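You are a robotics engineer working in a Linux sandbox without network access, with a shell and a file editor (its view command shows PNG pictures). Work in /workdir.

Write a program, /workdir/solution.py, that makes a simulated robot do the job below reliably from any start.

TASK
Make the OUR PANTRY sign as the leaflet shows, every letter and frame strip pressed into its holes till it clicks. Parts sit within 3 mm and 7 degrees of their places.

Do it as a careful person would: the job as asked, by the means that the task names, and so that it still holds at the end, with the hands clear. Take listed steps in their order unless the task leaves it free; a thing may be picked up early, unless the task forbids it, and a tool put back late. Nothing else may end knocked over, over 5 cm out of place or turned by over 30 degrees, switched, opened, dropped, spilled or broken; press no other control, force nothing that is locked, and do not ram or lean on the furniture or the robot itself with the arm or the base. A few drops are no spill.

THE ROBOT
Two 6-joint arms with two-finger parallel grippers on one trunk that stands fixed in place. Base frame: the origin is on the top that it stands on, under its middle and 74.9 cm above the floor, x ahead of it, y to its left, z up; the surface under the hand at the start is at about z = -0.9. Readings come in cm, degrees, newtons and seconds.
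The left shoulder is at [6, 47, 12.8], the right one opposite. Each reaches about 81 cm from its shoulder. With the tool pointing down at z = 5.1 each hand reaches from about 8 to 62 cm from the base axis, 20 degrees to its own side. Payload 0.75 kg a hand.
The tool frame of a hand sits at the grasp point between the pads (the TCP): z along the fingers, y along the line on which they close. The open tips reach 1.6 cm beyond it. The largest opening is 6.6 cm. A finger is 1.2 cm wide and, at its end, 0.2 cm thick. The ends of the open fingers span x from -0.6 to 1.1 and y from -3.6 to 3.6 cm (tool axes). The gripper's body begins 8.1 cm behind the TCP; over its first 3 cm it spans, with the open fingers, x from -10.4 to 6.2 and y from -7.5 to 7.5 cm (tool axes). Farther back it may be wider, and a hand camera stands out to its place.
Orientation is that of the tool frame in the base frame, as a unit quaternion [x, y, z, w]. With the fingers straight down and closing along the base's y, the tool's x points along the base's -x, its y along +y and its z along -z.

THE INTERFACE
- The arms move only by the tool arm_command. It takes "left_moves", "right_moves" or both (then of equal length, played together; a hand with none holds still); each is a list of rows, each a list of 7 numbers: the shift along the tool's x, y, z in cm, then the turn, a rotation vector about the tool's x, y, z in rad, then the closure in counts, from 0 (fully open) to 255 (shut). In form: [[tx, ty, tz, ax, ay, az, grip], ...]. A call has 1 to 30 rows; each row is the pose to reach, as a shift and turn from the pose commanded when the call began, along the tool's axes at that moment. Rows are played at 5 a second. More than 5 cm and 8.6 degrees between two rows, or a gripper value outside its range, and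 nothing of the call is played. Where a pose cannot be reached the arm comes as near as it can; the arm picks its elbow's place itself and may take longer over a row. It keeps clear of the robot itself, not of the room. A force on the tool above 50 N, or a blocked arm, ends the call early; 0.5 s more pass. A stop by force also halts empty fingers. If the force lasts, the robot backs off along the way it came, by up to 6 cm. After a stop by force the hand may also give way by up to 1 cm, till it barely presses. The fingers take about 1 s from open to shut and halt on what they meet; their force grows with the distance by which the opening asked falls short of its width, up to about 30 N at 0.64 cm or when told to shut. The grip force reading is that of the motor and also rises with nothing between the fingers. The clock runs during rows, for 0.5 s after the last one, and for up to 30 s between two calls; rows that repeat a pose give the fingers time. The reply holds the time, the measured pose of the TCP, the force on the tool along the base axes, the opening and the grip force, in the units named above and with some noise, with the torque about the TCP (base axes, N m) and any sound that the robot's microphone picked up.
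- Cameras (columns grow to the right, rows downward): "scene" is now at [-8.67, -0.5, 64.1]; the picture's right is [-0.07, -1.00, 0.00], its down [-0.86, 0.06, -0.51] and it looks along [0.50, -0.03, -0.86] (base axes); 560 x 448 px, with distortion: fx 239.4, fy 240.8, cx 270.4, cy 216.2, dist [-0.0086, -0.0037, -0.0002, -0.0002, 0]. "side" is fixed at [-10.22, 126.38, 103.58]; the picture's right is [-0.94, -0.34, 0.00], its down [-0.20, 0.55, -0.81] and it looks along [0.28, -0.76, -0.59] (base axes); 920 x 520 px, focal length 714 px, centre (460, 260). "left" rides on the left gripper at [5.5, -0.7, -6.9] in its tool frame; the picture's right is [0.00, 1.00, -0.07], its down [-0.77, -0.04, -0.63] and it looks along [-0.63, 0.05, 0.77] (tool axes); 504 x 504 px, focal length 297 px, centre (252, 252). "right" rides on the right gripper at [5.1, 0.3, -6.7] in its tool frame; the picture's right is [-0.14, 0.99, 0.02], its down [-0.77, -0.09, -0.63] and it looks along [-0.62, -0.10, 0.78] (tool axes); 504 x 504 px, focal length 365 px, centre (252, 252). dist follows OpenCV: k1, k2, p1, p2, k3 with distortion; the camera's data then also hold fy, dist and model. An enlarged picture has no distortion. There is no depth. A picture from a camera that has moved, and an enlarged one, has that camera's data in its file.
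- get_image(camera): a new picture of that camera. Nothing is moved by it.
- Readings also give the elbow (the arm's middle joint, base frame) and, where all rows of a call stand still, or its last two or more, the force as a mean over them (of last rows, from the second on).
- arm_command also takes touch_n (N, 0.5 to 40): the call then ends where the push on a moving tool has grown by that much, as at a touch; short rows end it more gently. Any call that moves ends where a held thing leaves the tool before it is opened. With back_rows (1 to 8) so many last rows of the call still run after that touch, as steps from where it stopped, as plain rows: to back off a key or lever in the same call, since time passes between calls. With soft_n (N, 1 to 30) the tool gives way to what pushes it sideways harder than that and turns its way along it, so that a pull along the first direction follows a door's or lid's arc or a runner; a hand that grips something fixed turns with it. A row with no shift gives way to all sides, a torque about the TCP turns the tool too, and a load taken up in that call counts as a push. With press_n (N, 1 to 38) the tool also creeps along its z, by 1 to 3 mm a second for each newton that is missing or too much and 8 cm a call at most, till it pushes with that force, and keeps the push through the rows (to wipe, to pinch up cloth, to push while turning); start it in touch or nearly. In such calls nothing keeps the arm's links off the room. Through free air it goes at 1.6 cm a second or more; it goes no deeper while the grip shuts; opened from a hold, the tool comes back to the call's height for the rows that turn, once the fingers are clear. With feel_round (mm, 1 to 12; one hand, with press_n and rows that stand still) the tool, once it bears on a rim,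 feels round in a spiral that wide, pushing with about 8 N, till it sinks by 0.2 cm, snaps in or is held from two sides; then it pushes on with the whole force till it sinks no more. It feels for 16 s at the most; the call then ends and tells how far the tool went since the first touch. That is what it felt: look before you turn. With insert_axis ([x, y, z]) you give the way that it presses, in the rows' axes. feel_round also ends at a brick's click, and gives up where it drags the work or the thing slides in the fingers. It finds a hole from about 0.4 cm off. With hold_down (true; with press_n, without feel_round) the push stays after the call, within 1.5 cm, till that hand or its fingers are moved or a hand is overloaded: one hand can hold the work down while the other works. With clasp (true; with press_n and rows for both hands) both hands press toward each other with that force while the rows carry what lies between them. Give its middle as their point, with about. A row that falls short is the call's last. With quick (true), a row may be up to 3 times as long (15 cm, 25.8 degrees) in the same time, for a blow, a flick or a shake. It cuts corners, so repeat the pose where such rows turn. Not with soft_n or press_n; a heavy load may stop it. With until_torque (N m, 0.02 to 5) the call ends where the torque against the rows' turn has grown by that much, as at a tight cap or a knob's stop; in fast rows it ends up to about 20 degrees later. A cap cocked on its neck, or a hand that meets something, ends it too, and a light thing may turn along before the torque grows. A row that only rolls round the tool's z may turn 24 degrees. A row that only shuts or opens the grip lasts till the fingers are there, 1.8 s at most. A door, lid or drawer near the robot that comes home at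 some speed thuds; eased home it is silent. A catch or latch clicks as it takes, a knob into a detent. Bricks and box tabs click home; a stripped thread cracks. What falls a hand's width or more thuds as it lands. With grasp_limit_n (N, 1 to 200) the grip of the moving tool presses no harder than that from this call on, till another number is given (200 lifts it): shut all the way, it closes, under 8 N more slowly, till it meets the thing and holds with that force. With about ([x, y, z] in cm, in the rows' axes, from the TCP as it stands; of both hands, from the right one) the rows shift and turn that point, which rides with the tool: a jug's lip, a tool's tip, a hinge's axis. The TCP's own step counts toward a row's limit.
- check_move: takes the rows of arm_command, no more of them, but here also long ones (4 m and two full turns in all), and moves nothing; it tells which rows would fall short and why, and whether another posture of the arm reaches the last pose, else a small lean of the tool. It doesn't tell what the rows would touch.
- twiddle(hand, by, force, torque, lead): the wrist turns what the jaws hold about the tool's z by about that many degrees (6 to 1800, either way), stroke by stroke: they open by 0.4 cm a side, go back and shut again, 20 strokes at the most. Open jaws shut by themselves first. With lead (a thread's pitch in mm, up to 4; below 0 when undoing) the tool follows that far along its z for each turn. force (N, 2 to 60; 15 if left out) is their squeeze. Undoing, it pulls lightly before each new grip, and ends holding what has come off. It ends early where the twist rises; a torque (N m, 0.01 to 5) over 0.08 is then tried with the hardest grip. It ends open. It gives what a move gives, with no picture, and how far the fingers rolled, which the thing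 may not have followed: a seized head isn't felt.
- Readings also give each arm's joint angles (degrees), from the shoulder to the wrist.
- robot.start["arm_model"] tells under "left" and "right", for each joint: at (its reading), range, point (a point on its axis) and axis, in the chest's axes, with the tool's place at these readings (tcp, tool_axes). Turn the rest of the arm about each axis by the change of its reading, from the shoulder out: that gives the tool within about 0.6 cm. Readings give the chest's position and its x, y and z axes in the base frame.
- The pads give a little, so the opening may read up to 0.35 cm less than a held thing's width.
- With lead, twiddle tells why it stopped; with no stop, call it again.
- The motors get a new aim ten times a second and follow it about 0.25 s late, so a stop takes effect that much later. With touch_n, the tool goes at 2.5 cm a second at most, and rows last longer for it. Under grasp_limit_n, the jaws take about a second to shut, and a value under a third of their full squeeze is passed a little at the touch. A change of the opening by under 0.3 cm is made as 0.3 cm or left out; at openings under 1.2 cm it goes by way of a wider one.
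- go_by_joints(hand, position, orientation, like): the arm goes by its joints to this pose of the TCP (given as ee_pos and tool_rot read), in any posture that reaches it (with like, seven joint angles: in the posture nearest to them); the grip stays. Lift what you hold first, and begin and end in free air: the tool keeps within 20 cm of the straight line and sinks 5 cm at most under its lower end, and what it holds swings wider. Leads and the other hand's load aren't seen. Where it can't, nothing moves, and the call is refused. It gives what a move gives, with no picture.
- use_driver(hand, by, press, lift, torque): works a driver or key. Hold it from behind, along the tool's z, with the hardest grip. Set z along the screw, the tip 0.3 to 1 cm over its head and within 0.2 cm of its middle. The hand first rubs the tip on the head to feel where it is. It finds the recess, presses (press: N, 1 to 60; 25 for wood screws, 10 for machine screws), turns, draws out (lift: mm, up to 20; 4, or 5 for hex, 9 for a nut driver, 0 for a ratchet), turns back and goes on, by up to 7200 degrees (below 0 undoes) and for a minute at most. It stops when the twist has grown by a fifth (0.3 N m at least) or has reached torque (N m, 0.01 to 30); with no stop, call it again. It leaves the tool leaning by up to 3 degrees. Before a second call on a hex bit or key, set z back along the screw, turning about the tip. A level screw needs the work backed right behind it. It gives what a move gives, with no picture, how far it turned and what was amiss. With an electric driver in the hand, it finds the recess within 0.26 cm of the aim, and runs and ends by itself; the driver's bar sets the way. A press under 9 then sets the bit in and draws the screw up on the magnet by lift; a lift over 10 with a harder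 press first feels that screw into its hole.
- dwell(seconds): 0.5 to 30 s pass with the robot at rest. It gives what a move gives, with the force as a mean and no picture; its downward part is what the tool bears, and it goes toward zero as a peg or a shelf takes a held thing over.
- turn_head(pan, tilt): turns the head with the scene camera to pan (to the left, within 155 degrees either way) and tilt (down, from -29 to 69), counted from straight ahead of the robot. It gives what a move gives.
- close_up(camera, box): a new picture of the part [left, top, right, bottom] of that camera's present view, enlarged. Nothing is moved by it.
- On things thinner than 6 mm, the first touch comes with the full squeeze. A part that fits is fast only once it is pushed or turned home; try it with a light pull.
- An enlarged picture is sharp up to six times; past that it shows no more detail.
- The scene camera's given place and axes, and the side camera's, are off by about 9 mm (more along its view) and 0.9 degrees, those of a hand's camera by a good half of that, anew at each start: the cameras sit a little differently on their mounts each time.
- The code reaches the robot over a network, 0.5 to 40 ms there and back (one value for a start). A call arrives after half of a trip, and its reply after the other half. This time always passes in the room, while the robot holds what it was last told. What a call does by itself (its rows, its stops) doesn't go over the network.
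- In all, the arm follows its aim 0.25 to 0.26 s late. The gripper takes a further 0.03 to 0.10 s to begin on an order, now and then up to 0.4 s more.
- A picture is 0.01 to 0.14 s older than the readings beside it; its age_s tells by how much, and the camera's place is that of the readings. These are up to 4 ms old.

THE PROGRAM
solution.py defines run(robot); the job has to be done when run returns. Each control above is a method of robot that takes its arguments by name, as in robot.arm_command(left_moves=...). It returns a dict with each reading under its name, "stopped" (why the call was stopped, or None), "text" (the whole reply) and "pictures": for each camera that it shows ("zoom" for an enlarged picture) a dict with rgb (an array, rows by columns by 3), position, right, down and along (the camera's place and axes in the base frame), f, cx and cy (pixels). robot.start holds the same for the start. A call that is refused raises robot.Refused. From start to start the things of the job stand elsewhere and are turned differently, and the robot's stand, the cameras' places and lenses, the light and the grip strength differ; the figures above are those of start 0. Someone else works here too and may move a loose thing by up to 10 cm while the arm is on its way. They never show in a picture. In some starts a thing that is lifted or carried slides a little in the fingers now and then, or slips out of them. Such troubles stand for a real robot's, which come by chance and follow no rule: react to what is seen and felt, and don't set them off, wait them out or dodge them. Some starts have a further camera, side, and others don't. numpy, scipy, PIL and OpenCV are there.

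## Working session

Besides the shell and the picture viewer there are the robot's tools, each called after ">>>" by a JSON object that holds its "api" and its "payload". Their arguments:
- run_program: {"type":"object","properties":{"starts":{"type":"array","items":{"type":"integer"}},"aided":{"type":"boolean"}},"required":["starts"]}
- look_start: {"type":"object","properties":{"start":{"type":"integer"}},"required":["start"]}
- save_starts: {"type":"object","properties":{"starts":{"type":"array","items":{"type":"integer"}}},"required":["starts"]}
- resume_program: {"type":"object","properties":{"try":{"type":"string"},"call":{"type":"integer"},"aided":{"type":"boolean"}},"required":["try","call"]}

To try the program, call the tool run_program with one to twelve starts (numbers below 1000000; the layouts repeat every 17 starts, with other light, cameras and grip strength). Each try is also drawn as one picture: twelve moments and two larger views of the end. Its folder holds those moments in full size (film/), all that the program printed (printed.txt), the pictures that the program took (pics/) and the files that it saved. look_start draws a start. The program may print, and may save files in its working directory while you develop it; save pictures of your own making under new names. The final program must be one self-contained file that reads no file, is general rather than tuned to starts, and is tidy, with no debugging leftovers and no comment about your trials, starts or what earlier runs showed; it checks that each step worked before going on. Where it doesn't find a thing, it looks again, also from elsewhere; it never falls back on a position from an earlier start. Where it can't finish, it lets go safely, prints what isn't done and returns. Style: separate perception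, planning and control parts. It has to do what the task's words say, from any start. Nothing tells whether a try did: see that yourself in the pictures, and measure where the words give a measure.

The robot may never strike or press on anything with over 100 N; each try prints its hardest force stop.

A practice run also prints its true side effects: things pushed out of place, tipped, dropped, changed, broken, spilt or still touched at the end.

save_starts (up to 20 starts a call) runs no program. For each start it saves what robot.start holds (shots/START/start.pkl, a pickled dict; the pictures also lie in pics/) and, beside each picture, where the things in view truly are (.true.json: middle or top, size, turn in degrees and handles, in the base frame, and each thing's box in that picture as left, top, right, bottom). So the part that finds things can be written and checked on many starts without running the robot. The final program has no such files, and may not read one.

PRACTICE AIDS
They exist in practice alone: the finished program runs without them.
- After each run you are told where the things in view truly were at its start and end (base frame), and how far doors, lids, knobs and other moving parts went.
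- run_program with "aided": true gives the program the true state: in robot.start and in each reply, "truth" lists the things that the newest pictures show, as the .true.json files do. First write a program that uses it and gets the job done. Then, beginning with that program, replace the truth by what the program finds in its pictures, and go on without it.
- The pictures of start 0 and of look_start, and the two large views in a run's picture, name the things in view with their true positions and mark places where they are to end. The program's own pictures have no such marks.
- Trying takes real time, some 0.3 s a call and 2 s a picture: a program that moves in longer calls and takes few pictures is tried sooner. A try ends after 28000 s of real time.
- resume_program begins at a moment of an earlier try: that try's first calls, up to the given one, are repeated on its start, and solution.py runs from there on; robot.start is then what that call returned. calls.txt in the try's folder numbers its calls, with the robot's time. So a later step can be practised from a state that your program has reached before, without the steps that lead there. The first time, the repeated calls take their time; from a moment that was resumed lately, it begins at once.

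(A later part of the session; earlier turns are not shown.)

```bash
cd /workdir && cat src/50_control* src/40_planning*
```

```text
# ======================================================================================
# Control
# ======================================================================================

ROW_TIME = 0.2


class Link:
    """The robot, with its latest readings and a count of the clicks heard."""

    def __init__(self, robot):
        self.robot, self.readings, self.clicks = robot, robot.start, 0

    def call(self, name, **arguments):
        try:
            reply = getattr(self.robot, name)(**arguments)
        except self.robot.Refused as refusal:
            raise Setback(f'{name} was refused: {refusal}') from refusal
        heard = ' '.join(line for line in reply['text'].splitlines() if line.startswith('heard'))
        self.clicks += heard.count('snap') + heard.count('click')
        if 'left_ee_pos' in reply:
            self.readings = reply
            extra = [l for l in reply['text'].split('\n') if not l.startswith(('t:', 'left_', 'right_', 'chest', 'head ', 'left joints allow', 'right joints allow', 'stops so far'))]  # DEBUG
            if extra or reply['stopped']: print('   !!', extra, reply['stopped'])  # DEBUG
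        return reply


class Lag:
    """Learns how far each soft joint comes to rest from its command, by its load and its heading."""

    SAG = np.array([0, 1.3, 0.45, 0.35, 0.35, 0]) * DEG
    FRICTION = np.array([0.11, 0.7, 0.42, 0.17, 0.18, 0.2]) * DEG
    SCATTER = np.array([0.08, 0.13, 0.14, 0.12, 0.13, 0.12]) * DEG

    def __init__(self):
        self.weights = np.column_stack([self.SAG, -self.FRICTION, np.zeros((6, 2))])
        spread = np.column_stack([self.SAG * 0.5, np.outer(self.FRICTION, [0.4, 0.3, 0.3])])
        self.covariance = np.array([np.diag(row ** 2) for row in spread])

    @staticmethod
    def _features(load, heading):
        return np.column_stack([load, heading, heading * abs(load), np.ones(6)])

    def expected(self, load, heading):
        return (self.weights * self._features(load, heading)).sum(axis=1)

    def learn(self, load, heading, miss, travel):
        features = self._features(load, heading)
        for joint in np.flatnonzero(heading):
            covariance, row = self.covariance[joint], features[joint]
            covariance += np.diag([0, 1, 0, 1]) * (self.FRICTION[joint] * (0.04 + min(travel / 200, 0.1))) ** 2
            gain = covariance @ row / (row @ covariance @ row + self.SCATTER[joint] ** 2)
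            self.weights[joint] += gain * np.clip(miss[joint], -DEG, DEG)
            covariance -= np.outer(gain, row @ covariance)


class Arm:
    """Moves one arm along paths of joint readings, making up for its sag and friction."""

    DEAD_BAND = np.array([0.06, 0.1, 0.08, 0.12, 0.12, 0.15]) * DEG  # a joint nearer its aim is left alone
    GIVE = np.array([0.15, 0.15, 0.2, 0.6, 0.6, 0.6]) * DEG / 100  # for each N cm

    def __init__(self, link, kinematics):
        self.link, self.kinematics, self.hand = link, kinematics, kinematics.hand
        self.lag, self.opening = Lag(), FULL_GAP
        self._lose_track()

    @property
    def q(self):
        return self.kinematics.joints_in(self.link.readings)

    @property
    def pose(self):
        return self.kinematics.tool_pose(self.q)

    @property
    def gap(self):
        return self.link.readings[self.hand + '_finger_gap']

    @property
    def force(self):
        readings = self.link.readings
        return np.array(readings.get(self.hand + '_mean force', readings[self.hand + '_force']))

    def joints_for(self, pose):
        q = self.kinematics.joints_for(pose, 2 * DEG)
        if q is None:
            raise Setback(f'a pose is out of reach of the {self.hand} hand')
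        return q

    def _lose_track(self):
        self.aim, self.tracked = self.q, False
        self.command = self.kinematics.forward(self.aim)

    def jump(self, q):
        """Goes through free air by the robot's own planner, which also fixes the commanded pose."""
        pose = self.kinematics.forward(q - self.lag.expected(self.kinematics.load(q), np.zeros(6)))
        reply = self.link.call('go_by_joints', hand=self.hand, position=pose[:3, 3].tolist(),
                               orientation=Rotation.from_matrix(pose[:3, :3]).as_quat().tolist())
        self.command, self.aim, self.tracked = pose, q, True
        self._check(reply)

    def _check(self, reply):
        if reply['stopped'] or 'out of reach' in reply['text']:
            self._lose_track()
            raise Setback(f'the {self.hand} arm stopped: {reply["stopped"] or "out of reach"}')

    def _play(self, targets):
        """Plays commanded poses, one a row."""
        grip = float(np.clip(255 * (1 - self.opening / FULL_GAP), 0, 255))
        poses = []
        for pose in targets:
            last = poses[-1] if poses else self.command
            step = difference(pose, last)
            count = int(max(norm(step[:3]) / 4.5, norm(step[3:]) / (7.5 * DEG))) + 1
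            poses += [nudged(last, step * (k + 1) / count) for k in range(count)]
        while poses:
            steps = [to_vector(inv(self.command) @ pose) for pose in poses[:30]]
            steps = list(itertools.takewhile(lambda step: norm(step[3:]) < 2.6, steps))
            reply = self.link.call('arm_command', **{self.hand + '_moves': [[*step.tolist(), grip] for step in steps]})
            self.command, poses = poses[len(steps) - 1], poses[len(steps):]
            self._check(reply)

    def follow(self, path, free=True, push=0.0, rest=1):
        """Follows joint readings row by row; push is added to the commands. In free air it learns its lag."""
        load, reached, heading, commands = self.kinematics.load, self.q, np.zeros(6), []
        travel = 40 * abs(path[-1] - reached)[:5].max()
        for q in path:
            heading = np.where(abs(q - reached) > self.DEAD_BAND, np.sign(q - reached), heading)
            reached = np.where((q - reached) * heading > 0, q, reached)
            commands.append(self.kinematics.forward(q + push - self.lag.expected(load(q), heading)))
        self.aim = path[-1]
        self._play(commands + commands[-1:] * rest)
        if free:
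            self.lag.learn(load(self.aim), heading, self.q - self.aim, travel)

    @staticmethod
    def _eased(rows):
        """Shares of a way that takes so many rows at full speed, with a gentle start and end."""
        count = int(np.ceil(rows + min(2 * rows, 1.9)))
        speeds = np.minimum(np.minimum(np.arange(1, count + 1) / 2, np.arange(count, 0, -1) ** 1.5 / 5), 1)
        return np.cumsum(speeds) / speeds.sum()

    def travel(self, way, speed):
        """Runs through a list of joint readings at an even pace."""
        poses = [self.kinematics.forward(q) for q in way]
        steps = [difference(*pair) for pair in zip(poses[1:], poses)]
        marks = np.cumsum([0] + [max(norm(step[:3]) / speed, norm(step[3:]) / 0.62, 1e-3) for step in steps])
        times = self._eased(marks[-1] / ROW_TIME) * marks[-1]
        self.follow(np.column_stack([np.interp(times, marks, angles) for angles in np.transpose(way)]))

    def glide(self, pose, speed=8.0, **options):
        """Takes the tool to a true pose along a straight line."""
        start = self.kinematics.tool_pose(self.aim)
        step = difference(pose, start)
        rows = max(norm(step[:3]), norm(step[3:]) * 20, 1e-3) / speed / ROW_TIME
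        self.follow([self.joints_for(nudged(start, share * step)) for share in self._eased(rows)], **options)

    def shift(self, step):
        self.glide(shifted(self.kinematics.tool_pose(self.aim), step), speed=5, free=False)

    def miss(self, pose, points):
        """How far points that ride with the tool are from where they would be with the tool at the pose."""
        return transform(self.pose, points) - transform(pose, points)

    def home_in(self, pose, points, tolerance, axis=UP):
        """Comes to a pose along an axis in free air, and corrects till the points are on their line."""
        self.glide(shifted(pose, axis * 0.6))
        for back in (0.25, 0.15, 0.1, 0.05, 0, 0):
            self.glide(shifted(pose, axis * back), speed=3)
            print('   home', back, self.miss(pose, points).ravel())  # DEBUG
            if norm(np.cross(self.miss(pose, points), axis), axis=1).max() < tolerance:
                break

    def set_opening(self, opening):
        self.opening = min(opening, FULL_GAP)
        self._play([self.command] * 2)

    def press(self, point, limit, slide):
        """Presses straight down on a point, harder and harder till a click, and tells whether one came.
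        It gives up at the limit of force, or when the tool has sunk by the slide."""
        start, clicks = self.pose, self.link.clicks
        q = self.joints_for(shifted(start, -0.2 * UP))
        force = 7.0
        while self.link.clicks == clicks and force < 1.5 * limit:
            self.follow([q], free=False, push=-force * self.GIVE * self.kinematics.jacobian(q, point)[2], rest=2)
            print('   press', force, difference(self.pose, start)[:3], self.force)  # DEBUG
            if norm(self.force) > limit - 2 or start[2, 3] - self.pose[2, 3] > slide:
                break
            force += np.clip((limit - norm(self.force)) / 2, 3, 7)
        self.follow([self.q], free=False)
        return self.link.clicks > clicks


def slide_between(arm, goal, load):
    """Lowers a strip that only just fits between two others: one end first, up against its neighbour."""
    ends = transform(load.pose, load.shape.corners)
    height = load.shape.height

    def tool(along, up, pitch):
        return goal @ make_pose(rot_y(pitch * DEG), (along, 0, up)) @ inv(load.pose)

    arm.home_in(tool(-0.4, height + 0.6, 3.2), ends, 0.2)
    for step in ((-0.4, height + 0.05, 3.2), (0.1, height, 3.2), (0.2, height - 0.15, 2), (0.15, height - 0.5, 0)):
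        arm.glide(tool(*step), speed=2, free=False)
        print('   slide', step, to_vector(inv(goal) @ arm.pose @ load.pose) * [1, 1, 1, 57, 57, 57], arm.force)  # DEBUG
    arm.glide(tool(0, load.shape.peg_length + 0.2, 0), speed=2, free=False)


def feel_for_holes(arm, goal, load, height, radius):
    """Circles a held part round its goal and twists it to and fro, while its pegs bear lightly on the sign."""
    lever = norm(np.diff(load.shape.pegs, axis=0))
    path = []
    for angle in np.linspace(0, 4 * np.pi, 21)[1:]:
        reach = radius * min(angle / 2, 1, (4 * np.pi - angle) / 2)
        step = make_pose(rot_z(reach / lever * np.sin(1.5 * angle)), at_height(reach * rot_z(angle)[:, 0], height))
        path.append(arm.joints_for(goal @ step @ inv(load.pose)))
    for stretch in np.array_split(path, 4):
        arm.follow(stretch, free=False, rest=0)
        yield


def lower_pegs(arm, goal, load):
    """Lowers a held part onto its goal, and tells whether its pegs went into their holes."""
    shape, seat, clicks = load.shape, goal @ inv(load.pose), arm.link.clicks
    tips = transform(load.pose, shape.peg_tips)

    def left():
        return arm.miss(seat, tips)[:, 2].mean() * (arm.link.clicks == clicks)

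    def descend(heights):
        for height in heights:
            arm.glide(shifted(seat, UP * height), speed=3, free=False)
            print('   down', height, arm.miss(seat, tips).ravel(), arm.force)  # DEBUG
            if left() > height + (0.42 if left() < shape.peg_length + 0.15 else 1.1):
                break
        return left() < 0.36

    if shape.kind == 'short strip':
        slide_between(arm, goal, load)
    else:
        arm.home_in(shifted(seat, UP * (shape.peg_length + 0.2)), tips, 0.09)
    if descend((0.7, 0.45, 0.2, -0.1)):
        return True
    for radius in (0.25, 0.5):
        if left() < shape.peg_length + 0.6:
            for _ in feel_for_holes(arm, goal, load, 0.1, radius):
                print('   feel', radius, arm.miss(seat, tips).ravel(), arm.force)  # DEBUG
                if left() < 0.42:
                    break
            if descend([-0.1]):
                return True
    return False


# ======================================================================================
# Planning
# ======================================================================================

HOVER = 3.6  # a part this far over its seat clears all others with its pegs
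HANDOVER_COST, SET_DOWN_COST = 8.0, 6.0
TIPPING_LEAN = 49 * DEG


@dataclass(eq=False)
class Hold:
    """A hand's grip on a part: the tool's pose in the part's frame and the width between the fingers."""
    hand: str
    tool: np.ndarray
    width: float
    cost: float


def grips_of(shape):
    """Middle, closing direction, width and cost of each grip, and the direction from which the fingers come."""
    if shape.is_letter:
        return [(np.array([x, y, 0]) * shape.scale + shape.middle, rot_z(turn * DEG)[:, 0], width * shape.scale,
                 cost, side * UP) for x, y, turn, width, cost in LETTER_GRIPS[shape.kind] for side in (1, -1)]
    return [(shape.middle + (x, 0, 0), rot_x(k * np.pi / 2)[:, 1], (2 * shape.half_size[1], shape.height)[k % 2],
             abs(x) * 0.6 + x ** 2 * shape.half_size[0] / 120, rot_x(k * np.pi / 2)[:, 2])
            for x in (0, -2, 2, -4, 4) for k in range(4)]


def holds_of(shape):
    """Each grip with either hand, either way round, leaning about the closing direction."""
    holds = []
    for (middle, closing, width, cost, above), way, lean in itertools.product(
            grips_of(shape), (1, -1), np.arange(-45, 46, 15) * DEG):
        rotation = np.column_stack([np.cross(above, way * closing), way * closing, -above]) @ rot_y(lean)
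        thickness = shape.height if abs(above[2]) > 0.5 else 2 * shape.half_size[1]
        depth = thickness / 2 - 0.38 - 0.4 * abs(np.sin(lean))
        tool = make_pose(rotation, middle - above * depth) @ make_pose(position=-FINGER_END)
        if shape.distance(transform(tool, finger_points(width + 0.3))).min() > 0.04:
            holds += [Hold(hand, tool, width, cost + (lean / (30 * DEG)) ** 2) for hand in HANDS]
    return holds + (face_holds_of(shape) if shape.is_letter else [])


def face_holds_of(shape):
    """Holds on face and back, from all round and clear of the pegs, for a letter that stands on its edge."""
    places = at_height(grid(*[np.arange(-2.4, 2.5, 0.15)] * 2), shape.height / 2)
    places, holds = places[shape.outline_distance(places) < -0.3], []
    for turn, way in grid(np.arange(0, 360, 30) * DEG, (1, -1)):
        above, aside, _ = rot_z(turn).T
        depths = (shape.corners @ above).max() - places @ above
        gaps = np.min([distance_to_segment(places, peg, peg - 5 * above) for peg in shape.pegs], axis=0)
        costs = np.where(gaps > 0.9 + 0.3 * depths, abs(depths - 1.2) + 0.5 * abs(places @ aside), np.inf)
        tool = make_pose(np.column_stack([-way * aside, way * UP, -above]), places[costs.argmin()])
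        holds += [Hold(hand, tool @ make_pose(position=-FINGER_END), shape.height, costs.min()) for hand in HANDS]
    return holds
< truncated lines 310-375 >
...nematics.joints_for(tool)
        outward = at_height(unit(tool[:2, 3] - kinematics.shoulder[:2]) * 0.5, HOVER + 1)
        if q is None or abs(q[5]) > 168 * DEG or kinematics.joints_for(shifted(tool, outward)) is None:
            return np.inf
        room = self.arm_room(hand, q, gap)
        if room < -0.3:
            return np.inf
        return max(2.5 - room, 0) ** 2 + max(55 - q[2] / DEG, 0) / 12 + 0.1 * abs(q[5])

    def hold_cost(self, hold, part, others=None):
        """How awkward the hold is on a part that lies among the others, or is in the air if there are none."""
        tool = part.pose @ hold.tool
        if tool[2, 2] > (-0.5 if others is None else -0.64):
            return np.inf
        cost = self.posture_cost(hold.hand, tool, hold.width + 1)
        play = 0.6 if others is None or np.isinf(cost) else self.finger_play(hold, part, others)
        return cost + 4 * (0.6 - play) if play else np.inf

    def hold_costs(self, shape, pose, others=None):
        return np.array([self.hold_cost(hold, Part(shape, pose), others) for hold in self.holds[shape]])

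    # ----- routes -----

    def _handover_stations(self, shape):
        """Poses of a strip in the air, with the cost of each hold that its hand can come to from its own side."""
        def cost(hold):
            tool = pose @ hold.tool
            if tool[1, 2] * SIDES[hold.hand] > -0.2:
                return np.inf
            return max(self.hold_cost(hold, Part(shape, pose)),
                       self.posture_cost(hold.hand, stand_off(hold.hand, tool), FULL_GAP))

        for turn, roll in grid(np.arange(0, 360, 90), np.arange(0, 360, 45)) * DEG:
            middle = make_pose(rot_z(turn) @ rot_x(roll), (27, 0, self.bench.table + 7.5))
            pose = middle @ make_pose(position=-shape.middle)
            yield pose, np.array([cost(hold) for hold in self.holds[shape]])

    def _bare_spots(self, count=4):
        """Spots on the table or the sign with room for a letter, those best within reach of both arms first."""
        bench = self.bench
        spots = at_height(grid(np.arange(12, 46), np.arange(-16, 17)), bench.sign.pose[2, 3])
        beyond_rim, holes = bench.beyond_rim(spots), transform(bench.sign.pose, SIGN_HOLES * bench.scale)
        on_sign = (beyond_rim < -3.3) & (cKDTree(holes).query(spots)[0] > 3.5)
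        free = on_sign | (beyond_rim > 4.5)
        for part in bench.loose + bench.seated:
            free &= part.distance(spots) > 4.2
        for mark in bench.holder_marks:
            free &= on_sign | (mark.distance(spots) > 7)
        spots[~on_sign, 2] = bench.table
        chosen, shoulders = [], [each.shoulder for each in self.kinematics.values()]
        for spot in sorted(spots[free], key=lambda spot: norm(spot - shoulders, axis=1).max()):
            if all(norm(spot - other) > 6 for other in chosen) and self.room(np.array([[*spot, 0]])) > 11:
                chosen.append(spot)
        return chosen[:count]

    def _set_down_stations(self, shape):
        """Steady poses of a letter, face up on the bare spots, with the cost of each hold."""
        others = self.bench.loose + self.bench.seated
        for spot, rest, turn in itertools.product(self._bare_spots(), shape.rests, range(0, 360, 45)):
            pose = make_pose(rot_z(turn * DEG), spot) @ rest
            yield pose, self.hold_costs(shape, pose, others) + 10 * (1 - rest[2, 2])

    def _tipping_routes(self, part, start):
        """Routes that turn a fallen letter as far toward face up as a hand can, and let it down on a bare spot."""
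        spots, others = self._bare_spots(2), self.bench.others(part)
        for hold, cost in zip(self.holds[part.shape], start):
            back = -hold.tool[:3, 2]
            if np.isinf(cost) or back[2] > 0.5:
                continue
            upward = back * np.cos(TIPPING_LEAN) + unit(UP - back * back[2]) * np.sin(TIPPING_LEAN)
            foot, cost = min(part.shape.corners @ upward), cost + SET_DOWN_COST * (3 - 2 * upward[2])
            for spot, turn in itertools.product(spots, range(0, 360, 30)):
                pose = make_pose(rot_z(turn * DEG) @ turn_onto(upward, UP), spot - UP * foot)
                yield Route(cost + self.hold_cost(hold, Part(part.shape, pose), others), hold, pose, 'tip over')

    def _handover_costs(self, shape):
        """For each two holds, the cost of having both on the part at once."""
        holds = self.holds[shape]
        balls = np.array([hand_balls(hold.tool, hold.width + 2) for hold in holds])
        gaps = np.array([ball_gap(each, balls) for each in balls])
        places = np.array([transform(hold.tool, FINGER_END)[0] for hold in holds])
        hands = np.array([hold.hand for hold in holds])
        fits = (gaps > 2.0) & (abs(places[:, None] - places) > 3.5) & (hands[:, None] != hands)
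        return np.where(fits, HANDOVER_COST + np.maximum(4 - gaps, 0), np.inf)

    def route(self, part, slot, hold=None):
        """The cheapest way of a part into its slot, with up to two changes of hold; None if there is none.
        A hold is given if the part is in a hand already."""
        shape, holds = part.shape, self.holds[part.shape]
        others = self.bench.others(part)
        own = np.array([each.cost for each in holds])
        start = self.hold_costs(shape, part.pose, others) if hold is None else np.where(
            [each is hold for each in holds], 0.0, np.inf)
        goals = self.bench.goals(slot)
        finish = np.array([self.hold_costs(shape, goal, others) for goal in goals]) + own
        turning = np.array([norm(difference(goal, part.pose)[3:]) for goal in goals]) * shape.half_size[0] / 20
        direct = start + finish + turning[:, None]
        goal, first = np.unravel_index(direct.argmin(), direct.shape)
        routes = [Route(direct.min(), holds[first], goals[goal], 'insert')]
        if direct.min() > SET_DOWN_COST + 1:
            routes += self._indirect_routes(part, start + own, finish.min(axis=0), own)
        return min((route for route in routes if np.isfinite(route.cost)), key=lambda route: route.cost, default=None)

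    def _indirect_routes(self, part, start, remaining, own):
        shape, holds = part.shape, self.holds[part.shape]
        if shape.is_letter:
            action, change = 'set down', np.full((len(holds), len(holds)), SET_DOWN_COST)
            stations = list(self._set_down_stations(shape))
            yield from self._tipping_routes(part, start)
        else:
            if shape not in self._handovers:
                self._handovers[shape] = self._handover_costs(shape), list(self._handover_stations(shape))
            action, (change, stations) = 'hand over', self._handovers[shape]
        for _ in range(2):
            after_change = remaining
            for pose, costs in stations:
                onward = change + costs + after_change
                total = costs + onward.min(axis=1)
                first = (start + total).argmin()
                yield Route(start[first] + total[first], holds[first], pose, action, holds[onward[first].argmin()])
                remaining = np.minimum(remaining, total + own)

    def choose(self, slot):
        """The loose part for a slot, with its route. Of two like parts it takes one that has fallen on the sign,
        or else the one that suits both slots best."""
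        parts = [part for part in self.bench.loose if part.shape.kind == slot[0]]
        twins = [other for other in self.bench.open_slots if other[0] == slot[0] and other != slot]
        options = []
        for part in parts:
            route = self.route(part, slot)
            later = [self.route(other, twin) for other in parts if other is not part for twin in twins]
            in_the_way = self.bench.beyond_rim(part.middle) < 2
            if route:
                cost = route.cost + sum(each.cost if each else 100 for each in later) - 30 * in_the_way
                options.append((cost, part, route))
        if not options:
            raise Setback(f'no hand can bring a {slot[0]} to its place' if parts else f'no {slot[0]} is in sight')
        return min(options, key=lambda option: option[0])[1:]

    # ----- paths -----

    def path(self, hand, start, end, load=None):
        """Joint readings from one posture to another, clear of the leaflet and the trunk.
        The load is a part with its pose in the tool frame."""
        kinematics = self.kinematics[hand]
        carried = on_fingers(FINGER_END, FULL_GAP) if load is None else transform(load.pose, np.vstack(
            [load.shape.corners * (share, 1, 1) for share in (1, 0.66, 0.33, 0)]))

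        def room(q):
            points = transform(kinematics.tool_pose(q), carried)
            return min(self.arm_room(hand, q), self.room(np.column_stack([points, np.zeros(len(points))])))

        shares = np.linspace(0, 1, 21)
        wanted = np.minimum(np.minimum(room(start) + 6 * shares, room(end) + 6 * shares[::-1]) - 0.2, 2.0)
        bulges = sorted(grid((0, -4, 4, -9, 9), (0, 8 * kinematics.side), (0, 5, 12)), key=norm)
        options = []
        for bulge, timing in itertools.product(bulges, (0, 1, -1)):
            way = self._way(kinematics, start, end, shares, carried, bulge, timing)
            if way is not None:
                options.append((min(room(q) - least for q, least in zip(way, wanted)), way))
                if options[-1][0] >= 0:
                    return way
        spare, way = max(options, key=lambda option: option[0], default=(-np.inf, None))
        if spare < -1.2:
            raise Setback(f'no free path for the {hand} hand')
        return way

    @staticmethod
    def _way(kinematics, start, end, shares, carried, bulge, timing):
        """The tool turns as if the joints moved evenly, while what it carries keeps to a level, bulged line."""
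        def anchor(tool):
            points = transform(tool, carried)
            return at_height(points.mean(axis=0), points[:, 2].min())

        first, last = anchor(kinematics.tool_pose(start)), anchor(kinematics.tool_pose(end))
        way = [start]
        for share in shares[1:-1]:
            even = start + (share + timing * share * (1 - share)) * (end - start)
            tool = kinematics.tool_pose(even)
            shift = first + share * (last - first) + np.sin(np.pi * share) * bulge - anchor(tool)
            reached = (kinematics.joints_for(shifted(tool, shift * (part, part, 1))) for part in (1, 0.7, 0.35, 0))
            way.append(next((q for q in reached if q is not None), None))
            if way[-1] is None or abs(way[-1] - way[-2]).max() > 45 * DEG:
                return None
        return np.array(way + [end])

    # ----- looking and pressing -----

    def viewpoint(self, hand, point, direction, distance):
        """Joints with which the hand's camera sees a point from a direction, clear of its fingers; or None."""
        kinematics, options = self.kinematics[hand], []
        for turn, lean in grid(np.arange(0, 360, 30), (0, 12, 24)) * DEG:
            sight = rot_y(-lean)[:, 2]
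            upright = rot_z(turn) @ DOWN
            rotation = turn_onto(upright @ sight, -direction) @ upright
            tool = make_pose(rotation, point + distance * direction - rotation @ kinematics.mount[:3, 3])
            q = kinematics.joints_for(tool)
            if q is not None and abs(q[5]) < 160 * DEG and self.arm_room(hand, q) > 2.5:
                options.append((3 * rotation[2, 2] + 0.2 * abs(q[5]) - 2 * lean, q))
        return min(options, key=lambda option: option[0], default=(0, None))[1]

    def press(self, part, point, busy_hand):
        """How to press on a point of a seated part with the finger ends, as a hold; None if no hand gets there."""
        options = []
        for turn, lean in grid(np.arange(0, 360, 30), (0, -15, 15, -30, 30, 45)) * DEG:
            tool, opening, cost = press_site(part.shape, rot_z(turn) @ DOWN @ rot_y(lean), point)
            for hand in HANDS:
                options.append(Hold(hand, tool, opening, 2 * cost + (lean / (20 * DEG)) ** 2 + (hand != busy_hand)
                                    + self.posture_cost(hand, part.pose @ tool, opening)))
        return min((hold for hold in options if np.isfinite(hold.cost)), key=lambda hold: hold.cost, default=None)

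    def calibration_postures(self, hand, view, count):
        """Widely differing postures in which the hand's camera (the view, in the tool frame) sees most holes."""
        kinematics, sign = self.kinematics[hand], self.bench.sign.pose
        holes, random, postures = transform(sign, SIGN_HOLES * self.bench.scale), np.random.default_rng(1), []
        for _ in range(2500):
            place = np.array([random.uniform(18, 42), 0, self.bench.table + random.uniform(9, 19)])
            place[1] = random.uniform(*sorted((sign[1, 3] - 10 * kinematics.side, 28 * kinematics.side)))
            aim = sign[:3, 3] + random.normal(0, 5, 3) - place
            tool = make_pose(rot_z(np.arctan2(aim[1], aim[0])) @ DOWN @ rot_y(random.uniform(-22, 22) * DEG)
                             @ rot_x(random.uniform(-18, 18) * DEG), place)
            q = kinematics.joints_for(tool)
            if q is None or q[2] < 38 * DEG or q[4] > 115 * DEG or abs(q[5]) > 160 * DEG:
                continue
            local, steepness = transform(inv(tool), holes), unit(transform(tool, view.eye) - holes)[:, 2]
            plain = 2 * HOLE_RADIUS[0] * steepness * view.pixels_per_cm(local) > 3.0
            if (view.shows(view.project(local), 25) & plain).sum() >= 14 and self.arm_room(hand, q) > 5:
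                postures.append(q)
        if len(postures) < count:
            raise Setback(f'the {hand} camera cannot get a view of the sign')
        scaled = np.array(postures) / np.std(postures, axis=0)
        chosen = [norm(scaled - scaled.mean(axis=0), axis=1).argmin()]
        while len(chosen) < count:
            chosen.append(np.min([norm(scaled - scaled[k], axis=1) for k in chosen], axis=0).argmax())
        return sorted((postures[k] for k in chosen), key=lambda q: q[5])


def press_site(shape, rotation, point):
    """The tool's pose (in the part's frame) and opening at which both finger ends bear on the part's face,
    as evenly as may be round a point, and how far that falls short."""
    ends = finger_section(0)[1:3] * (1, 0, 1) @ rotation.T
    end = ends.mean(axis=0) if abs(rotation[2, 0]) < 0.1 else ends[ends[:, 2].argmin()]
    steps = np.arange(-2, 2.01, 0.1)
    options = grid(steps, steps, np.r_[0, np.arange(1.3, 4, 0.2)])
    middles, half_gaps = at_height(point[:2] + options[:, :2], shape.height), options[:, 2:] / 2 * rotation[:, 1]
    inside = np.min([-shape.outline_distance(middles + side * half_gaps) for side in (-1, 1)], axis=0)
    costs = norm(options[:, :2], axis=1) + 0.05 * options[:, 2] + 8 * np.maximum(0.45 - inside, 0)
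    best = costs.argmin()
    return make_pose(rotation, middles[best] - end), options[best, 2], costs[best]
```

```bash
cd /workdir && cat src/31_parts*
```

```text
LOOSE_SPREAD = (1, 1, 1, 12, 12, 12)


def find_edges(view, shade, edges, reach):
    """For each edge point: how far along its direction the picture shows the edge, and whether it is clear."""
    pixels, pixel = view.project(edges.points), 1 / view.pixels_per_cm(edges.points)
    way = view.project(edges.points + edges.lighter * pixel[:, None]) - pixels

    def grey(steps):
        return sample(view.grey(shade), pixels[:, None] + steps[..., None] * way[:, None])

    shares = np.linspace(-1, 1, 33)
    steps = np.maximum(reach / pixel, 2)[:, None] * shares
    best = ((grey(steps + 1) - grey(steps - 1)) * (1 - 0.3 * shares ** 2)).argmax(axis=1)
    step = steps[np.arange(len(best)), best]
    profile = grey(step[:, None] + np.arange(-2, 3))
    before, peak, after = (profile[:, 2:] - profile[:, :3]).T
    step = step + np.clip(0.5 * (before - after) / np.minimum(before - 2 * peak + after, -1e-6), -1, 1)
    clear = (peak > 3 + np.where(edges.outline, 0.1, 0.03) * profile[:, 3]) & (abs(shares[best]) < 1)
    return step * pixel, clear


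def shown_edges(view, part, others):
    edges = part.edges_from(view.eye, others)
    return edges[view.shows(view.project(edges.points), 5) & ((edges.points - view.eye) @ view.pose[:3, 2] > 1)]


def support(part, views, others=()):
    """The share of the part's edges that the pictures bear out. A strip's ends count as much as its long sides,
    and a long side that cannot be seen counts against it."""
    hits, sides = [], []
    for view in views:
        edges = shown_edges(view, part, others)
        offsets, clear = find_edges(view, part.shape.shade, edges, 0.2)
        hits += list(clear & (abs(offsets) < 0.04 + 0.5 / view.pixels_per_cm(edges.points) + view.slack / 2))
        x, y, _ = (edges.lighter @ part.pose[:3, :3]).T
        sides += list(np.where(abs(x) > 0.6, x > 0, 2 + (y > 0)))
    counts = np.maximum(np.bincount(np.int32(sides), minlength=4), np.array([0, 0, 10, 10]) * part.shape.is_strip)
    weights = np.minimum(counts, 12 if part.shape.is_strip else 1000)
    return (weights / np.maximum(counts, 1))[np.int32(sides)] @ hits / max(weights.sum(), 20)


def fit_part(guess, spread, views, others=(), frame=None, reach=0.45):
    """Lays a part's edges onto those in the pictures. The spread tells how far it may lie from the guess:
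    in cm along and in degrees about the axes of the frame, or else the base axes at its middle."""
    frame = make_pose(position=guess.middle) if frame is None else frame
    spread = np.r_[spread[:3], np.radians(spread[3:]), np.repeat([view.slack for view in views], 3)]
    state = np.zeros(len(spread))

    def moved(slip=0.0):
        return replace(guess, pose=shifted(frame @ from_vector(state) @ inv(frame) @ guess.pose, slip))

    for reach in np.geomspace(reach, 0.08, 5 + 2 * (reach > 0.6)):
        rows, misses, noises = [], [], []
        for index, view in enumerate(views):
            slip = slice(6 + 3 * index, 9 + 3 * index)
            edges = shown_edges(view, moved(state[slip]), others)
            offsets, clear = find_edges(view, guess.shape.shade, edges, reach)
            edges = edges[clear]
            local = edges.placed(inv(frame))
            block = np.zeros((len(edges.points), len(state)))
            block[:, :3], block[:, 3:6] = local.lighter, np.cross(local.points - state[:3], local.lighter)
            block[:, slip] = edges.lighter
            rows.append(block * spread)
            misses.append(offsets[clear] + block @ state)
            noises.append(np.hypot(0.4 / view.pixels_per_cm(edges.points), 0.03))
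        rows, misses, noises = np.vstack(rows), np.concatenate(misses), np.concatenate(noises)
        for tolerance in reach * np.array([1, 0.5, 0.3, 0.2]):
            left_over = (misses - rows @ (state / spread)) / np.maximum(tolerance, noises)
            weighted = rows.T / ((1 + left_over ** 2) * noises ** 2)
            state = spread * np.linalg.solve(weighted @ rows + np.eye(len(state)), weighted @ misses)
    part = moved()
    part.score = support(part, views, others)
    return part


def best_fit(guesses, spread, views, others=(), enough=0.9, favour=0.03, **options):
    """The best of the fits from several guesses, with a favour for the first; a good enough one ends the search."""
    fits = []
    for guess in guesses:
        fits.append(fit_part(guess, spread, views, others, **options))
        if fits[-1].score >= enough:
            break
    return max(fits, key=lambda fit: fit.score + favour * (fit is fits[0]))


class Patch:
    """A picture's gradients, laid flat on a level square round a centre, in which to look for a shape.
    The outlines of other parts are blanked out."""

    CELL = 0.2

    def __init__(self, view, shape, centre, reach, others=()):
        self.view, self.shape, self.centre = view, shape, centre
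        self.reach, self.radius = int(reach / self.CELL), int((norm(shape.half_size) + 2) / self.CELL)
        cells = np.arange(-2 * (self.reach + self.radius), 2 * (self.reach + self.radius) + 1) * self.CELL / 2
        points = centre + at_height(grid(cells, cells), 0).reshape(len(cells), len(cells), 3)
        flat = cv2.GaussianBlur(np.log(sample(view.grey(shape.shade), view.project(points)) + 15), (0, 0), 1.1)
        slopes, points = np.stack(np.gradient(flat), axis=-1)[::2, ::2], points[::2, ::2].reshape(-1, 3)
        free, behind = view.shows(view.project(points)), points + 8 * unit(points - view.eye)
        for other in others:
            free &= other.hides(behind, view.eye, 0.2) == other.hides(behind, view.eye, -0.2)
        slopes = slopes * free.reshape(len(slopes), -1, 1)
        self.slopes = np.float32(slopes / (norm(slopes, axis=-1, keepdims=True) + 0.1))

    def shifts_to(self, places):
        """The rows and columns of the shifts at which the shape appears when its middle is at the places."""
        flat = self.view.on_plane(self.view.project(places), self.centre[2]) - self.centre
        return tuple(np.clip(np.int32(np.round(flat[:, :2] / self.CELL)) + self.reach, 0, 2 * self.reach).T)

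    def _matches(self, edges):
        """How well the edges fit at each shift."""
        eye = self.view.eye
        flat = eye + (edges.points - eye) * (self.centre[2] - eye[2]) / (edges.points[:, 2:] - eye[2])
        cells = np.clip(np.int32(np.round((flat - self.centre)[:, :2] / self.CELL)) + self.radius, 0, 2 * self.radius)
        (top, left), (bottom, right) = cells.min(axis=0), cells.max(axis=0) + 1
        template = np.zeros((bottom - top, right - left, 2), np.float32)
        np.add.at(template, tuple((cells - (top, left)).T), unit(edges.lighter[:, :2]) / len(cells))
        window = self.slopes[top:bottom + 2 * self.reach, left:right + 2 * self.reach]
        return cv2.matchTemplate(window, template, cv2.TM_CCORR)

    def matches(self, pose):
        """How well the shape fits at each shift from the pose; a strip has to fit along both its sides."""
        edges = Part(self.shape, pose).edges_from(self.view.eye)
        if not self.shape.is_strip:
            return self._matches(edges)
        left = edges.lighter @ np.cross(UP, pose[:3, 0]) > 0
        return np.minimum(self._matches(edges[left]), self._matches(edges[~left]))

    def candidates(self, poses, least):
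        """Places for the shape, which is tried in each of a series of poses; the best come first."""
        poses = [shifted(pose, at_height(self.centre - transform(pose, self.shape.middle), 0)) for pose in poses]
        scores = np.array([self.matches(pose) for pose in poses])
        peaks = np.argwhere((scores >= maximum_filter(scores, (5, 9, 9))) & (scores > least))
        for peak in peaks[np.argsort(-scores[tuple(peaks.T)])]:
            shift = at_height((peak[1:] - self.reach) * self.CELL, 0)
            yield Part(self.shape, shifted(poses[peak[0]], shift), scores[tuple(peak)], self.view)


def find_body(view, shape, pose, reach, turn):
    """Looks for a large level body within a reach and a turn (degrees) of a pose."""
    poses = [pose @ make_pose(rot_z(angle * DEG)) for angle in np.arange(-turn, turn, 1.25)]
    candidates = Patch(view, shape, pose[:3, 3], reach).candidates(poses, 0.1)
    return best_fit([*itertools.islice(candidates, 6), Part(shape, pose)], (1, 1, 0.01, 0.01, 0.01, 3), [view])


def find_leaflet(view, sign, table):
    view.cover(transform(sign.pose, grid((-1, 1), (-1, 1), (-1, 0)) * np.r_[sign.shape.half_size + 0.3, 1.5]))
    found = [find_body(view, Leaflet(), make_pose(position=(x, 0, table + LEAFLET_FOOT)), 18, 35) for x in (43, 57)]
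    return max(found, key=lambda leaflet: leaflet.score)


def is_grey(letter, bench):
    """Whether what looks like a letter is darker than its ground, and greyer than wood."""
    edges = shown_edges(letter.view, letter, ())
    edges = edges[edges.outline]
    inner, outer = (np.median(sample(letter.view.rgb, letter.view.project(edges.points + step * edges.lighter)), axis=0)
                    for step in (-0.4, 0.4))
    red, _, blue = (inner + 3) / (outer + 3)
    return warmth(inner) < 0.88 * warmth(outer) and blue > (0.8 if bench.beyond_rim(letter.middle) < 1 else 1.1) * red


def overlap(part, other):
    """Whether the two parts claim the same piece of the picture."""
    reach = np.linspace(-0.9, 0.9, 9)
    inner = at_height(grid(reach, reach) * part.shape.half_size, part.shape.height / 2)
    inner = transform(part.pose, inner[part.shape.outline_distance(inner) < -0.1])
    return np.mean(other.hides(inner + 5 * unit(inner - part.view.eye), part.view.eye, 0.1)) > 0.5


def lying_poses(shape, bench):
    """How a part may lie in its holder, at every turn; a strip may also rest on it with one end."""
    turns = np.arange(0, 2 * np.pi / len(shape.symmetries), min(0.45 / norm(shape.half_size), 9 * DEG))
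    pitches = np.radians([0] if shape.is_letter else [-4, 0, 4])
    return [make_pose(rot_z(turn) @ rot_y(pitch), UP * bench.holder_top) for pitch, turn in grid(pitches, turns)]


def rough_places(bench, shape, tile):
    """The likeliest places of a shape in a tile, which is a view, a centre and a reach."""
    view, centre, reach = tile
    patch = Patch(view, shape, at_height(centre, bench.holder_top), reach)
    return list(itertools.islice(patch.candidates(lying_poses(shape, bench), 0.14), 400))


def slid(part):
    """The part and, as only its ends tell where a strip lies lengthwise, that strip slid either way."""
    slides = (0, 0.8, -0.8, 1.6, -1.6, 2.4, -2.4) if part.shape.is_strip else (0,)
    return [replace(part, pose=shifted(part.pose, slide * part.pose[:3, 0])) for slide in slides]


def likely_parts(bench, places_by_tile, count):
    """So many fits at the likeliest places that nothing else takes up."""
    def is_free(part):
        return (bench.leaflet.distance(part.middle) > 2 and not on_robot_plate(part.middle)
                and not any(overlap(part, other) for other in known))

    known, fits = bench.loose + bench.seated, []
    rough = [part for places in places_by_tile for part in itertools.islice(filter(is_free, places), count // 2)]
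    for part in sorted(rough, key=lambda part: -part.score):
        if len(fits) < count and not any(fit.score > 0.95 and overlap(part, fit) for fit in fits):
            spread = (1, 1, 0.1, 1, 1, 8) if part.shape.is_letter else (1, 1, 0.6, 5, 5, 8)
            fits.append(best_fit(slid(part), spread, [part.view], known))
    return fits


def take_stock(bench, tiles):
    """Adds the lacking parts that are plain to see to the loose ones."""
    def merit(part):
        """What was there before is likely to be there again. An R also has all the edges of a P,
        and the shadow under the leaflet has many of a strip's."""
        near_leaflet = part.shape.is_strip and bench.leaflet.distance(part.middle) < 5
        return (part.score + 0.15 * (part.among(bench.holder_marks) > 0) - 0.2 * part.among(bench.mirages)
                - 0.1 * (part.shape.kind == 'P') - 0.15 * near_leaflet)

    places = {kind: [rough_places(bench, bench.shapes[kind], tile) for tile in tiles] for kind in bench.lacking}
    for kinds, least, count in ((['long strip'], 0.8, 24), (STRIP_SIZES, 0.8, 24), (LETTER_OUTLINES, 0.68, 24),
                                (['long strip'], 0.6, 200), (['short strip'], 0.6, 200)):
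        fits = [fit for kind in kinds if bench.lacking[kind] for fit in likely_parts(bench, places[kind], count)]
        for part in sorted(fits, key=merit, reverse=True):
            if (bench.lacking[part.shape.kind] and merit(part) > least and (part.shape.is_strip or is_grey(part, bench))
                    and not any(overlap(part, other) for other in bench.loose + bench.seated)):
                bench.loose.append(part)


def stray_letter(bench, shape, tiles):
    """A guess at a fallen letter: the plainest patch of the letters' colour that no part accounts for; or None."""
    known, places, colours, samples = bench.loose + bench.seated, [], [], [np.zeros((0, 3))]
    for view, centre, reach in tiles:
        points = at_height(centre + grid(*[np.arange(1 - reach, reach - 0.5, 0.25)] * 2), bench.table)
        points = points[view.shows(view.project(points)) & (bench.leaflet.distance(points) > 0)]
        logs = np.log(sample(view.rgb, view.project(points)) + 15)
        colour = np.column_stack([0.25 * logs[:, 1], np.diff(logs)])
        samples += [colour[part.hides(points, view.eye, -0.25)] for part in known if part.shape.is_letter]
        free = ~np.any([on_robot_plate(points), *(part.hides(points, view.eye, 0.25) for part in known)], axis=0)
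        places.append(view.on_plane(view.project(points[free]), bench.holder_top + 0.5))
        colours.append(colour[free])
    likes = cKDTree(np.vstack(samples)).query_ball_point(np.vstack(colours), 0.05, return_length=True)
    places = np.vstack(places)[likes > 8]
    guesses = []
    for patch in cKDTree(places).query_ball_point(places[::10], 2.0):
        guess = Part(shape, make_pose(position=places[patch].mean(axis=0) - shape.middle))
        astray = min(part.distance(guess.middle) for part in [bench.sign, *known] if not part.shape.is_strip)
        merit = min(len(patch), 80) + 0.1 * len(patch) - 5 * max(astray - 5, 0) - 25 * guess.among(bench.mirages, 3)
        guesses.append((merit, guess))
    return max(guesses, key=lambda each: each[0], default=(0, None))[1]


def at_heights(part, heights):
    """The part moved along the line of sight on which it was found, with its middle at each height."""
    ray = part.middle - part.view.eye if part.view else UP
    return [replace(part, pose=shifted(part.pose, ray * (height - part.middle[2]) / ray[2])) for height in heights]


def rolled(part, angle):
    middle = make_pose(position=part.shape.middle)
    return replace(part, pose=part.pose @ middle @ make_pose(rot_x(angle)) @ inv(middle))


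def peg_evidence(part, views):
    """How strongly the places of a part's pegs stand out, in their wood's colour, from what lies to either side.
    Pegs under a part that lies face up cannot be seen, and count as fairly sure."""
    if part.pose[2, 2] > 0.7:
        return 0.25
    evidence = [0.0]
    for view, peg in itertools.product(views, part.shape.pegs):
        points = transform(part.pose, peg + grid((-0.15, 0, 0.15), (-0.15, 0.15), (-0.3, -0.45, -0.6)))
        along, _, upward = part.pose[:3, :3].T
        aside = along if part.shape.is_strip else 0.7 * unit(np.cross(upward, view.eye - points[0]))
        points = points[~part.hides(points, view.eye) & view.shows(view.project(points), 12)]
        if len(points) > 8:
            before, on, after = (np.log(sample(view.rgb, view.project(points + aside * k)) + 15) for k in (-1, 0, 1))
            contrast = np.minimum(norm(on - before, axis=1), norm(on - after, axis=1))
            evidence.append(np.mean(contrast * (on[:, 0] > on[:, 2] + 0.4)))
    return np.mean(sorted(evidence)[-3:])


def strip_from_sides(strip, views, bench):
    """How a strip lies, at the height and roll that fit best; it also gets the likelier quarter turn from there."""
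    views, others = views + [strip.view] * (strip.view is not None), bench.others(strip)
    heights = bench.holder_top + strip.shape.height / 2 + np.array([0, -0.7, -1.4, 0.7, 1.4, 2.1])
    seen = best_fit(at_heights(strip, [strip.middle[2], *heights]), LOOSE_SPREAD, views, others, reach=0.8)
    seen = best_fit(slid(seen), LOOSE_SPREAD, views, others)
    fits = [fit_part(rolled(seen, k * np.pi / 2), LOOSE_SPREAD, views, others) for k in range(4)]
    merits = [0.5 * fit.score + peg_evidence(fit, views) for fit in fits]
    print('   pegs', np.round([(each.pose[2, 2], each.score, peg_evidence(each, views)) for each in fits], 2).tolist())  # DEBUG
    best = np.argmax(merits)
    seen = replace(fits[best], other_roll=np.copysign(np.pi / 2, merits[best - 3] - merits[best - 1]))
    level = fit_part(levelled(seen, bench), (1, 1, 0.01, 0.001, 0.001, 5), views, others)
    nearly_level = norm(difference(level.pose, seen.pose)[3:]) < 7 * DEG
    return level if nearly_level and level.score > seen.score - 0.1 else seen


def levelled(strip, bench):
    """The strip laid level on its lowest face, and on its holder if it is about that high."""
    axis, pegged = abs(strip.pose[2, :3]).argmax(), bench.holder_top + strip.shape.height / 2
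    level = turn_onto(strip.pose[:3, axis] * strip.pose[2, axis], UP) @ strip.pose[:3, :3]
    middle = at_height(strip.middle, pegged) if axis == 2 and abs(strip.middle[2] - pegged) < 0.35 else strip.middle
    return replace(strip, pose=make_pose(level, middle - level @ strip.shape.middle))


def attitudes(step):
    """Rotations that cover all there are, about a step apart."""
    for tilt in np.linspace(0, np.pi, round(np.pi / step) + 1):
        for side in np.linspace(0, 2 * np.pi, int(2 * np.pi * np.sin(tilt) / step) + 1, endpoint=False):
            yield from (rot_z(turn) @ rot_x(tilt) @ rot_z(side) for turn in np.arange(0, 2 * np.pi, step))


def letter_from_sides(letter, views, bench):
    """How a letter lies: it is tried in every attitude, at every place near by, in all the pictures at once."""
    shape, centre = letter.shape, letter.middle
    others = [other for other in bench.others(letter) if other.distance(centre) < 8]
    steps = np.arange(-2.6, 2.7, 0.2)
    places = at_height(centre, bench.table) + grid(steps, steps, np.arange(0.6, 5, 0.3))
    patches = [Patch(view, shape, centre, 5, others) for view in views]
    shifts, rough = [patch.shifts_to(places) for patch in patches], []
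    for rotation in attitudes(20 * DEG):
        pose = make_pose(rotation, centre - rotation @ shape.middle)
        scores = sum(patch.matches(pose)[shift] for patch, shift in zip(patches, shifts))
        rough.append(Part(shape, shifted(pose, places[scores.argmax()] - centre), scores.max()))
    rough.sort(key=lambda part: -part.score)
    fits = [fit_part(part, LOOSE_SPREAD, views, others) for part in rough[:60]]
    merits = [fit.score + 0.4 * min(peg_evidence(fit, views), 0.6) - bench.intrusion(fit, others) for fit in fits]
    return fits[np.argmax(merits)]


def shows_pegs(letter, view):
    """Whether pegs stand up from what was taken for a letter's face."""
    middle = make_pose(position=letter.shape.middle)
    flips = [letter.pose @ middle @ make_pose(turn(np.pi)) @ inv(middle) for turn in (rot_x, rot_y)]
    return any(peg_evidence(Part(letter.shape, pose), [view]) > 0.25 for pose in flips)


def between_fingers(pose, hold):
    """A held part's pose in the tool frame, centred and squared by the pads."""
    ends = make_pose(position=FINGER_END)
    offset = to_vector(inv(ends) @ pose @ hold.tool @ ends) * (1, 0, 1, 1, 1, 0)
    return ends @ from_vector(offset) @ inv(ends) @ inv(hold.tool)


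def pose_in_hand(load, hold, tool, views):
    """The held part, with its pose in the tool frame as the pictures show it; it may have slid."""
    ends = tool @ make_pose(position=FINGER_END)
    guess = inv(ends) @ tool @ between_fingers(load.pose, hold)
    slides = [np.zeros(6), *(side * step for step in np.diag([0.5, 0, 0.4, 0, 0.15, 0])[::2] for side in (1, -1))]
    seen = best_fit([Part(load.shape, ends @ from_vector(slide) @ guess) for slide in slides],
                    (0.3, 0.03, 0.12, 0.3 if load.shape.is_strip else 2, 4, 2), views,
                    enough=0.75, favour=0.08, frame=ends)
    return replace(seen, pose=inv(tool) @ seen.pose)


class Eyes:
    """Takes the pictures, and marks in each where the arms are in the way."""

    def __init__(self, link, kinematics):
        self.link, self.kinematics = link, kinematics
        self.overview = None

    def turn_head(self, pan, tilt):
        self.link.call('turn_head', pan=pan, tilt=tilt)
        self.link.call('dwell', seconds=0.5)
        picture = self.link.call('get_image', camera='scene')['pictures']['scene']
        self.overview = View(picture, stated_pose(picture))

    def scene(self, point, width):
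        """An enlarged picture from the head that shows so wide a field round a point."""
        size = self.overview.size
        half = size * min(width * self.overview.pixels_per_cm(point) / size[0], 1) / 2
        centre = np.clip(self.overview.project(point), half, size - half)
        box = [int(value) for value in (*(centre - half), *(centre + half))]
        view = View(self.link.call('close_up', camera='scene', box=box)['pictures']['zoom'], self.overview.pose, 0.06)
        for hand in HANDS:
            self._cover_arm(view, hand)
        return view

    def hand(self, hand):
        """A picture from a hand's camera, and the joint readings at which it was taken."""
        kinematics = self.kinematics[hand]
        picture = self.link.call('get_image', camera=hand)['pictures'][hand]
        q = (kinematics.joints_in(self.link.readings)
             + kinematics.inverse(stated_pose(picture) @ inv(kinematics.stated_mount))) / 2
        view = View(picture, kinematics.tool_pose(q) @ kinematics.mount, 0.02)
        self._cover_fingers(view, hand, q, 0.12)
        self._cover_arm(view, other_hand(hand))
        return view, q

    def _cover_fingers(self, view, hand, q, margin):
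        for hull in finger_hulls(self.link.readings[hand + '_finger_gap'] + 0.1, margin):
            view.cover(transform(self.kinematics[hand].tool_pose(q), hull))

    def _cover_arm(self, view, hand):
        q = self.kinematics[hand].joints_in(self.link.readings)
        self._cover_fingers(view, hand, q, 0.3)
        view.cover_balls(self.kinematics[hand].balls(q, self.link.readings[hand + '_finger_gap']))
```

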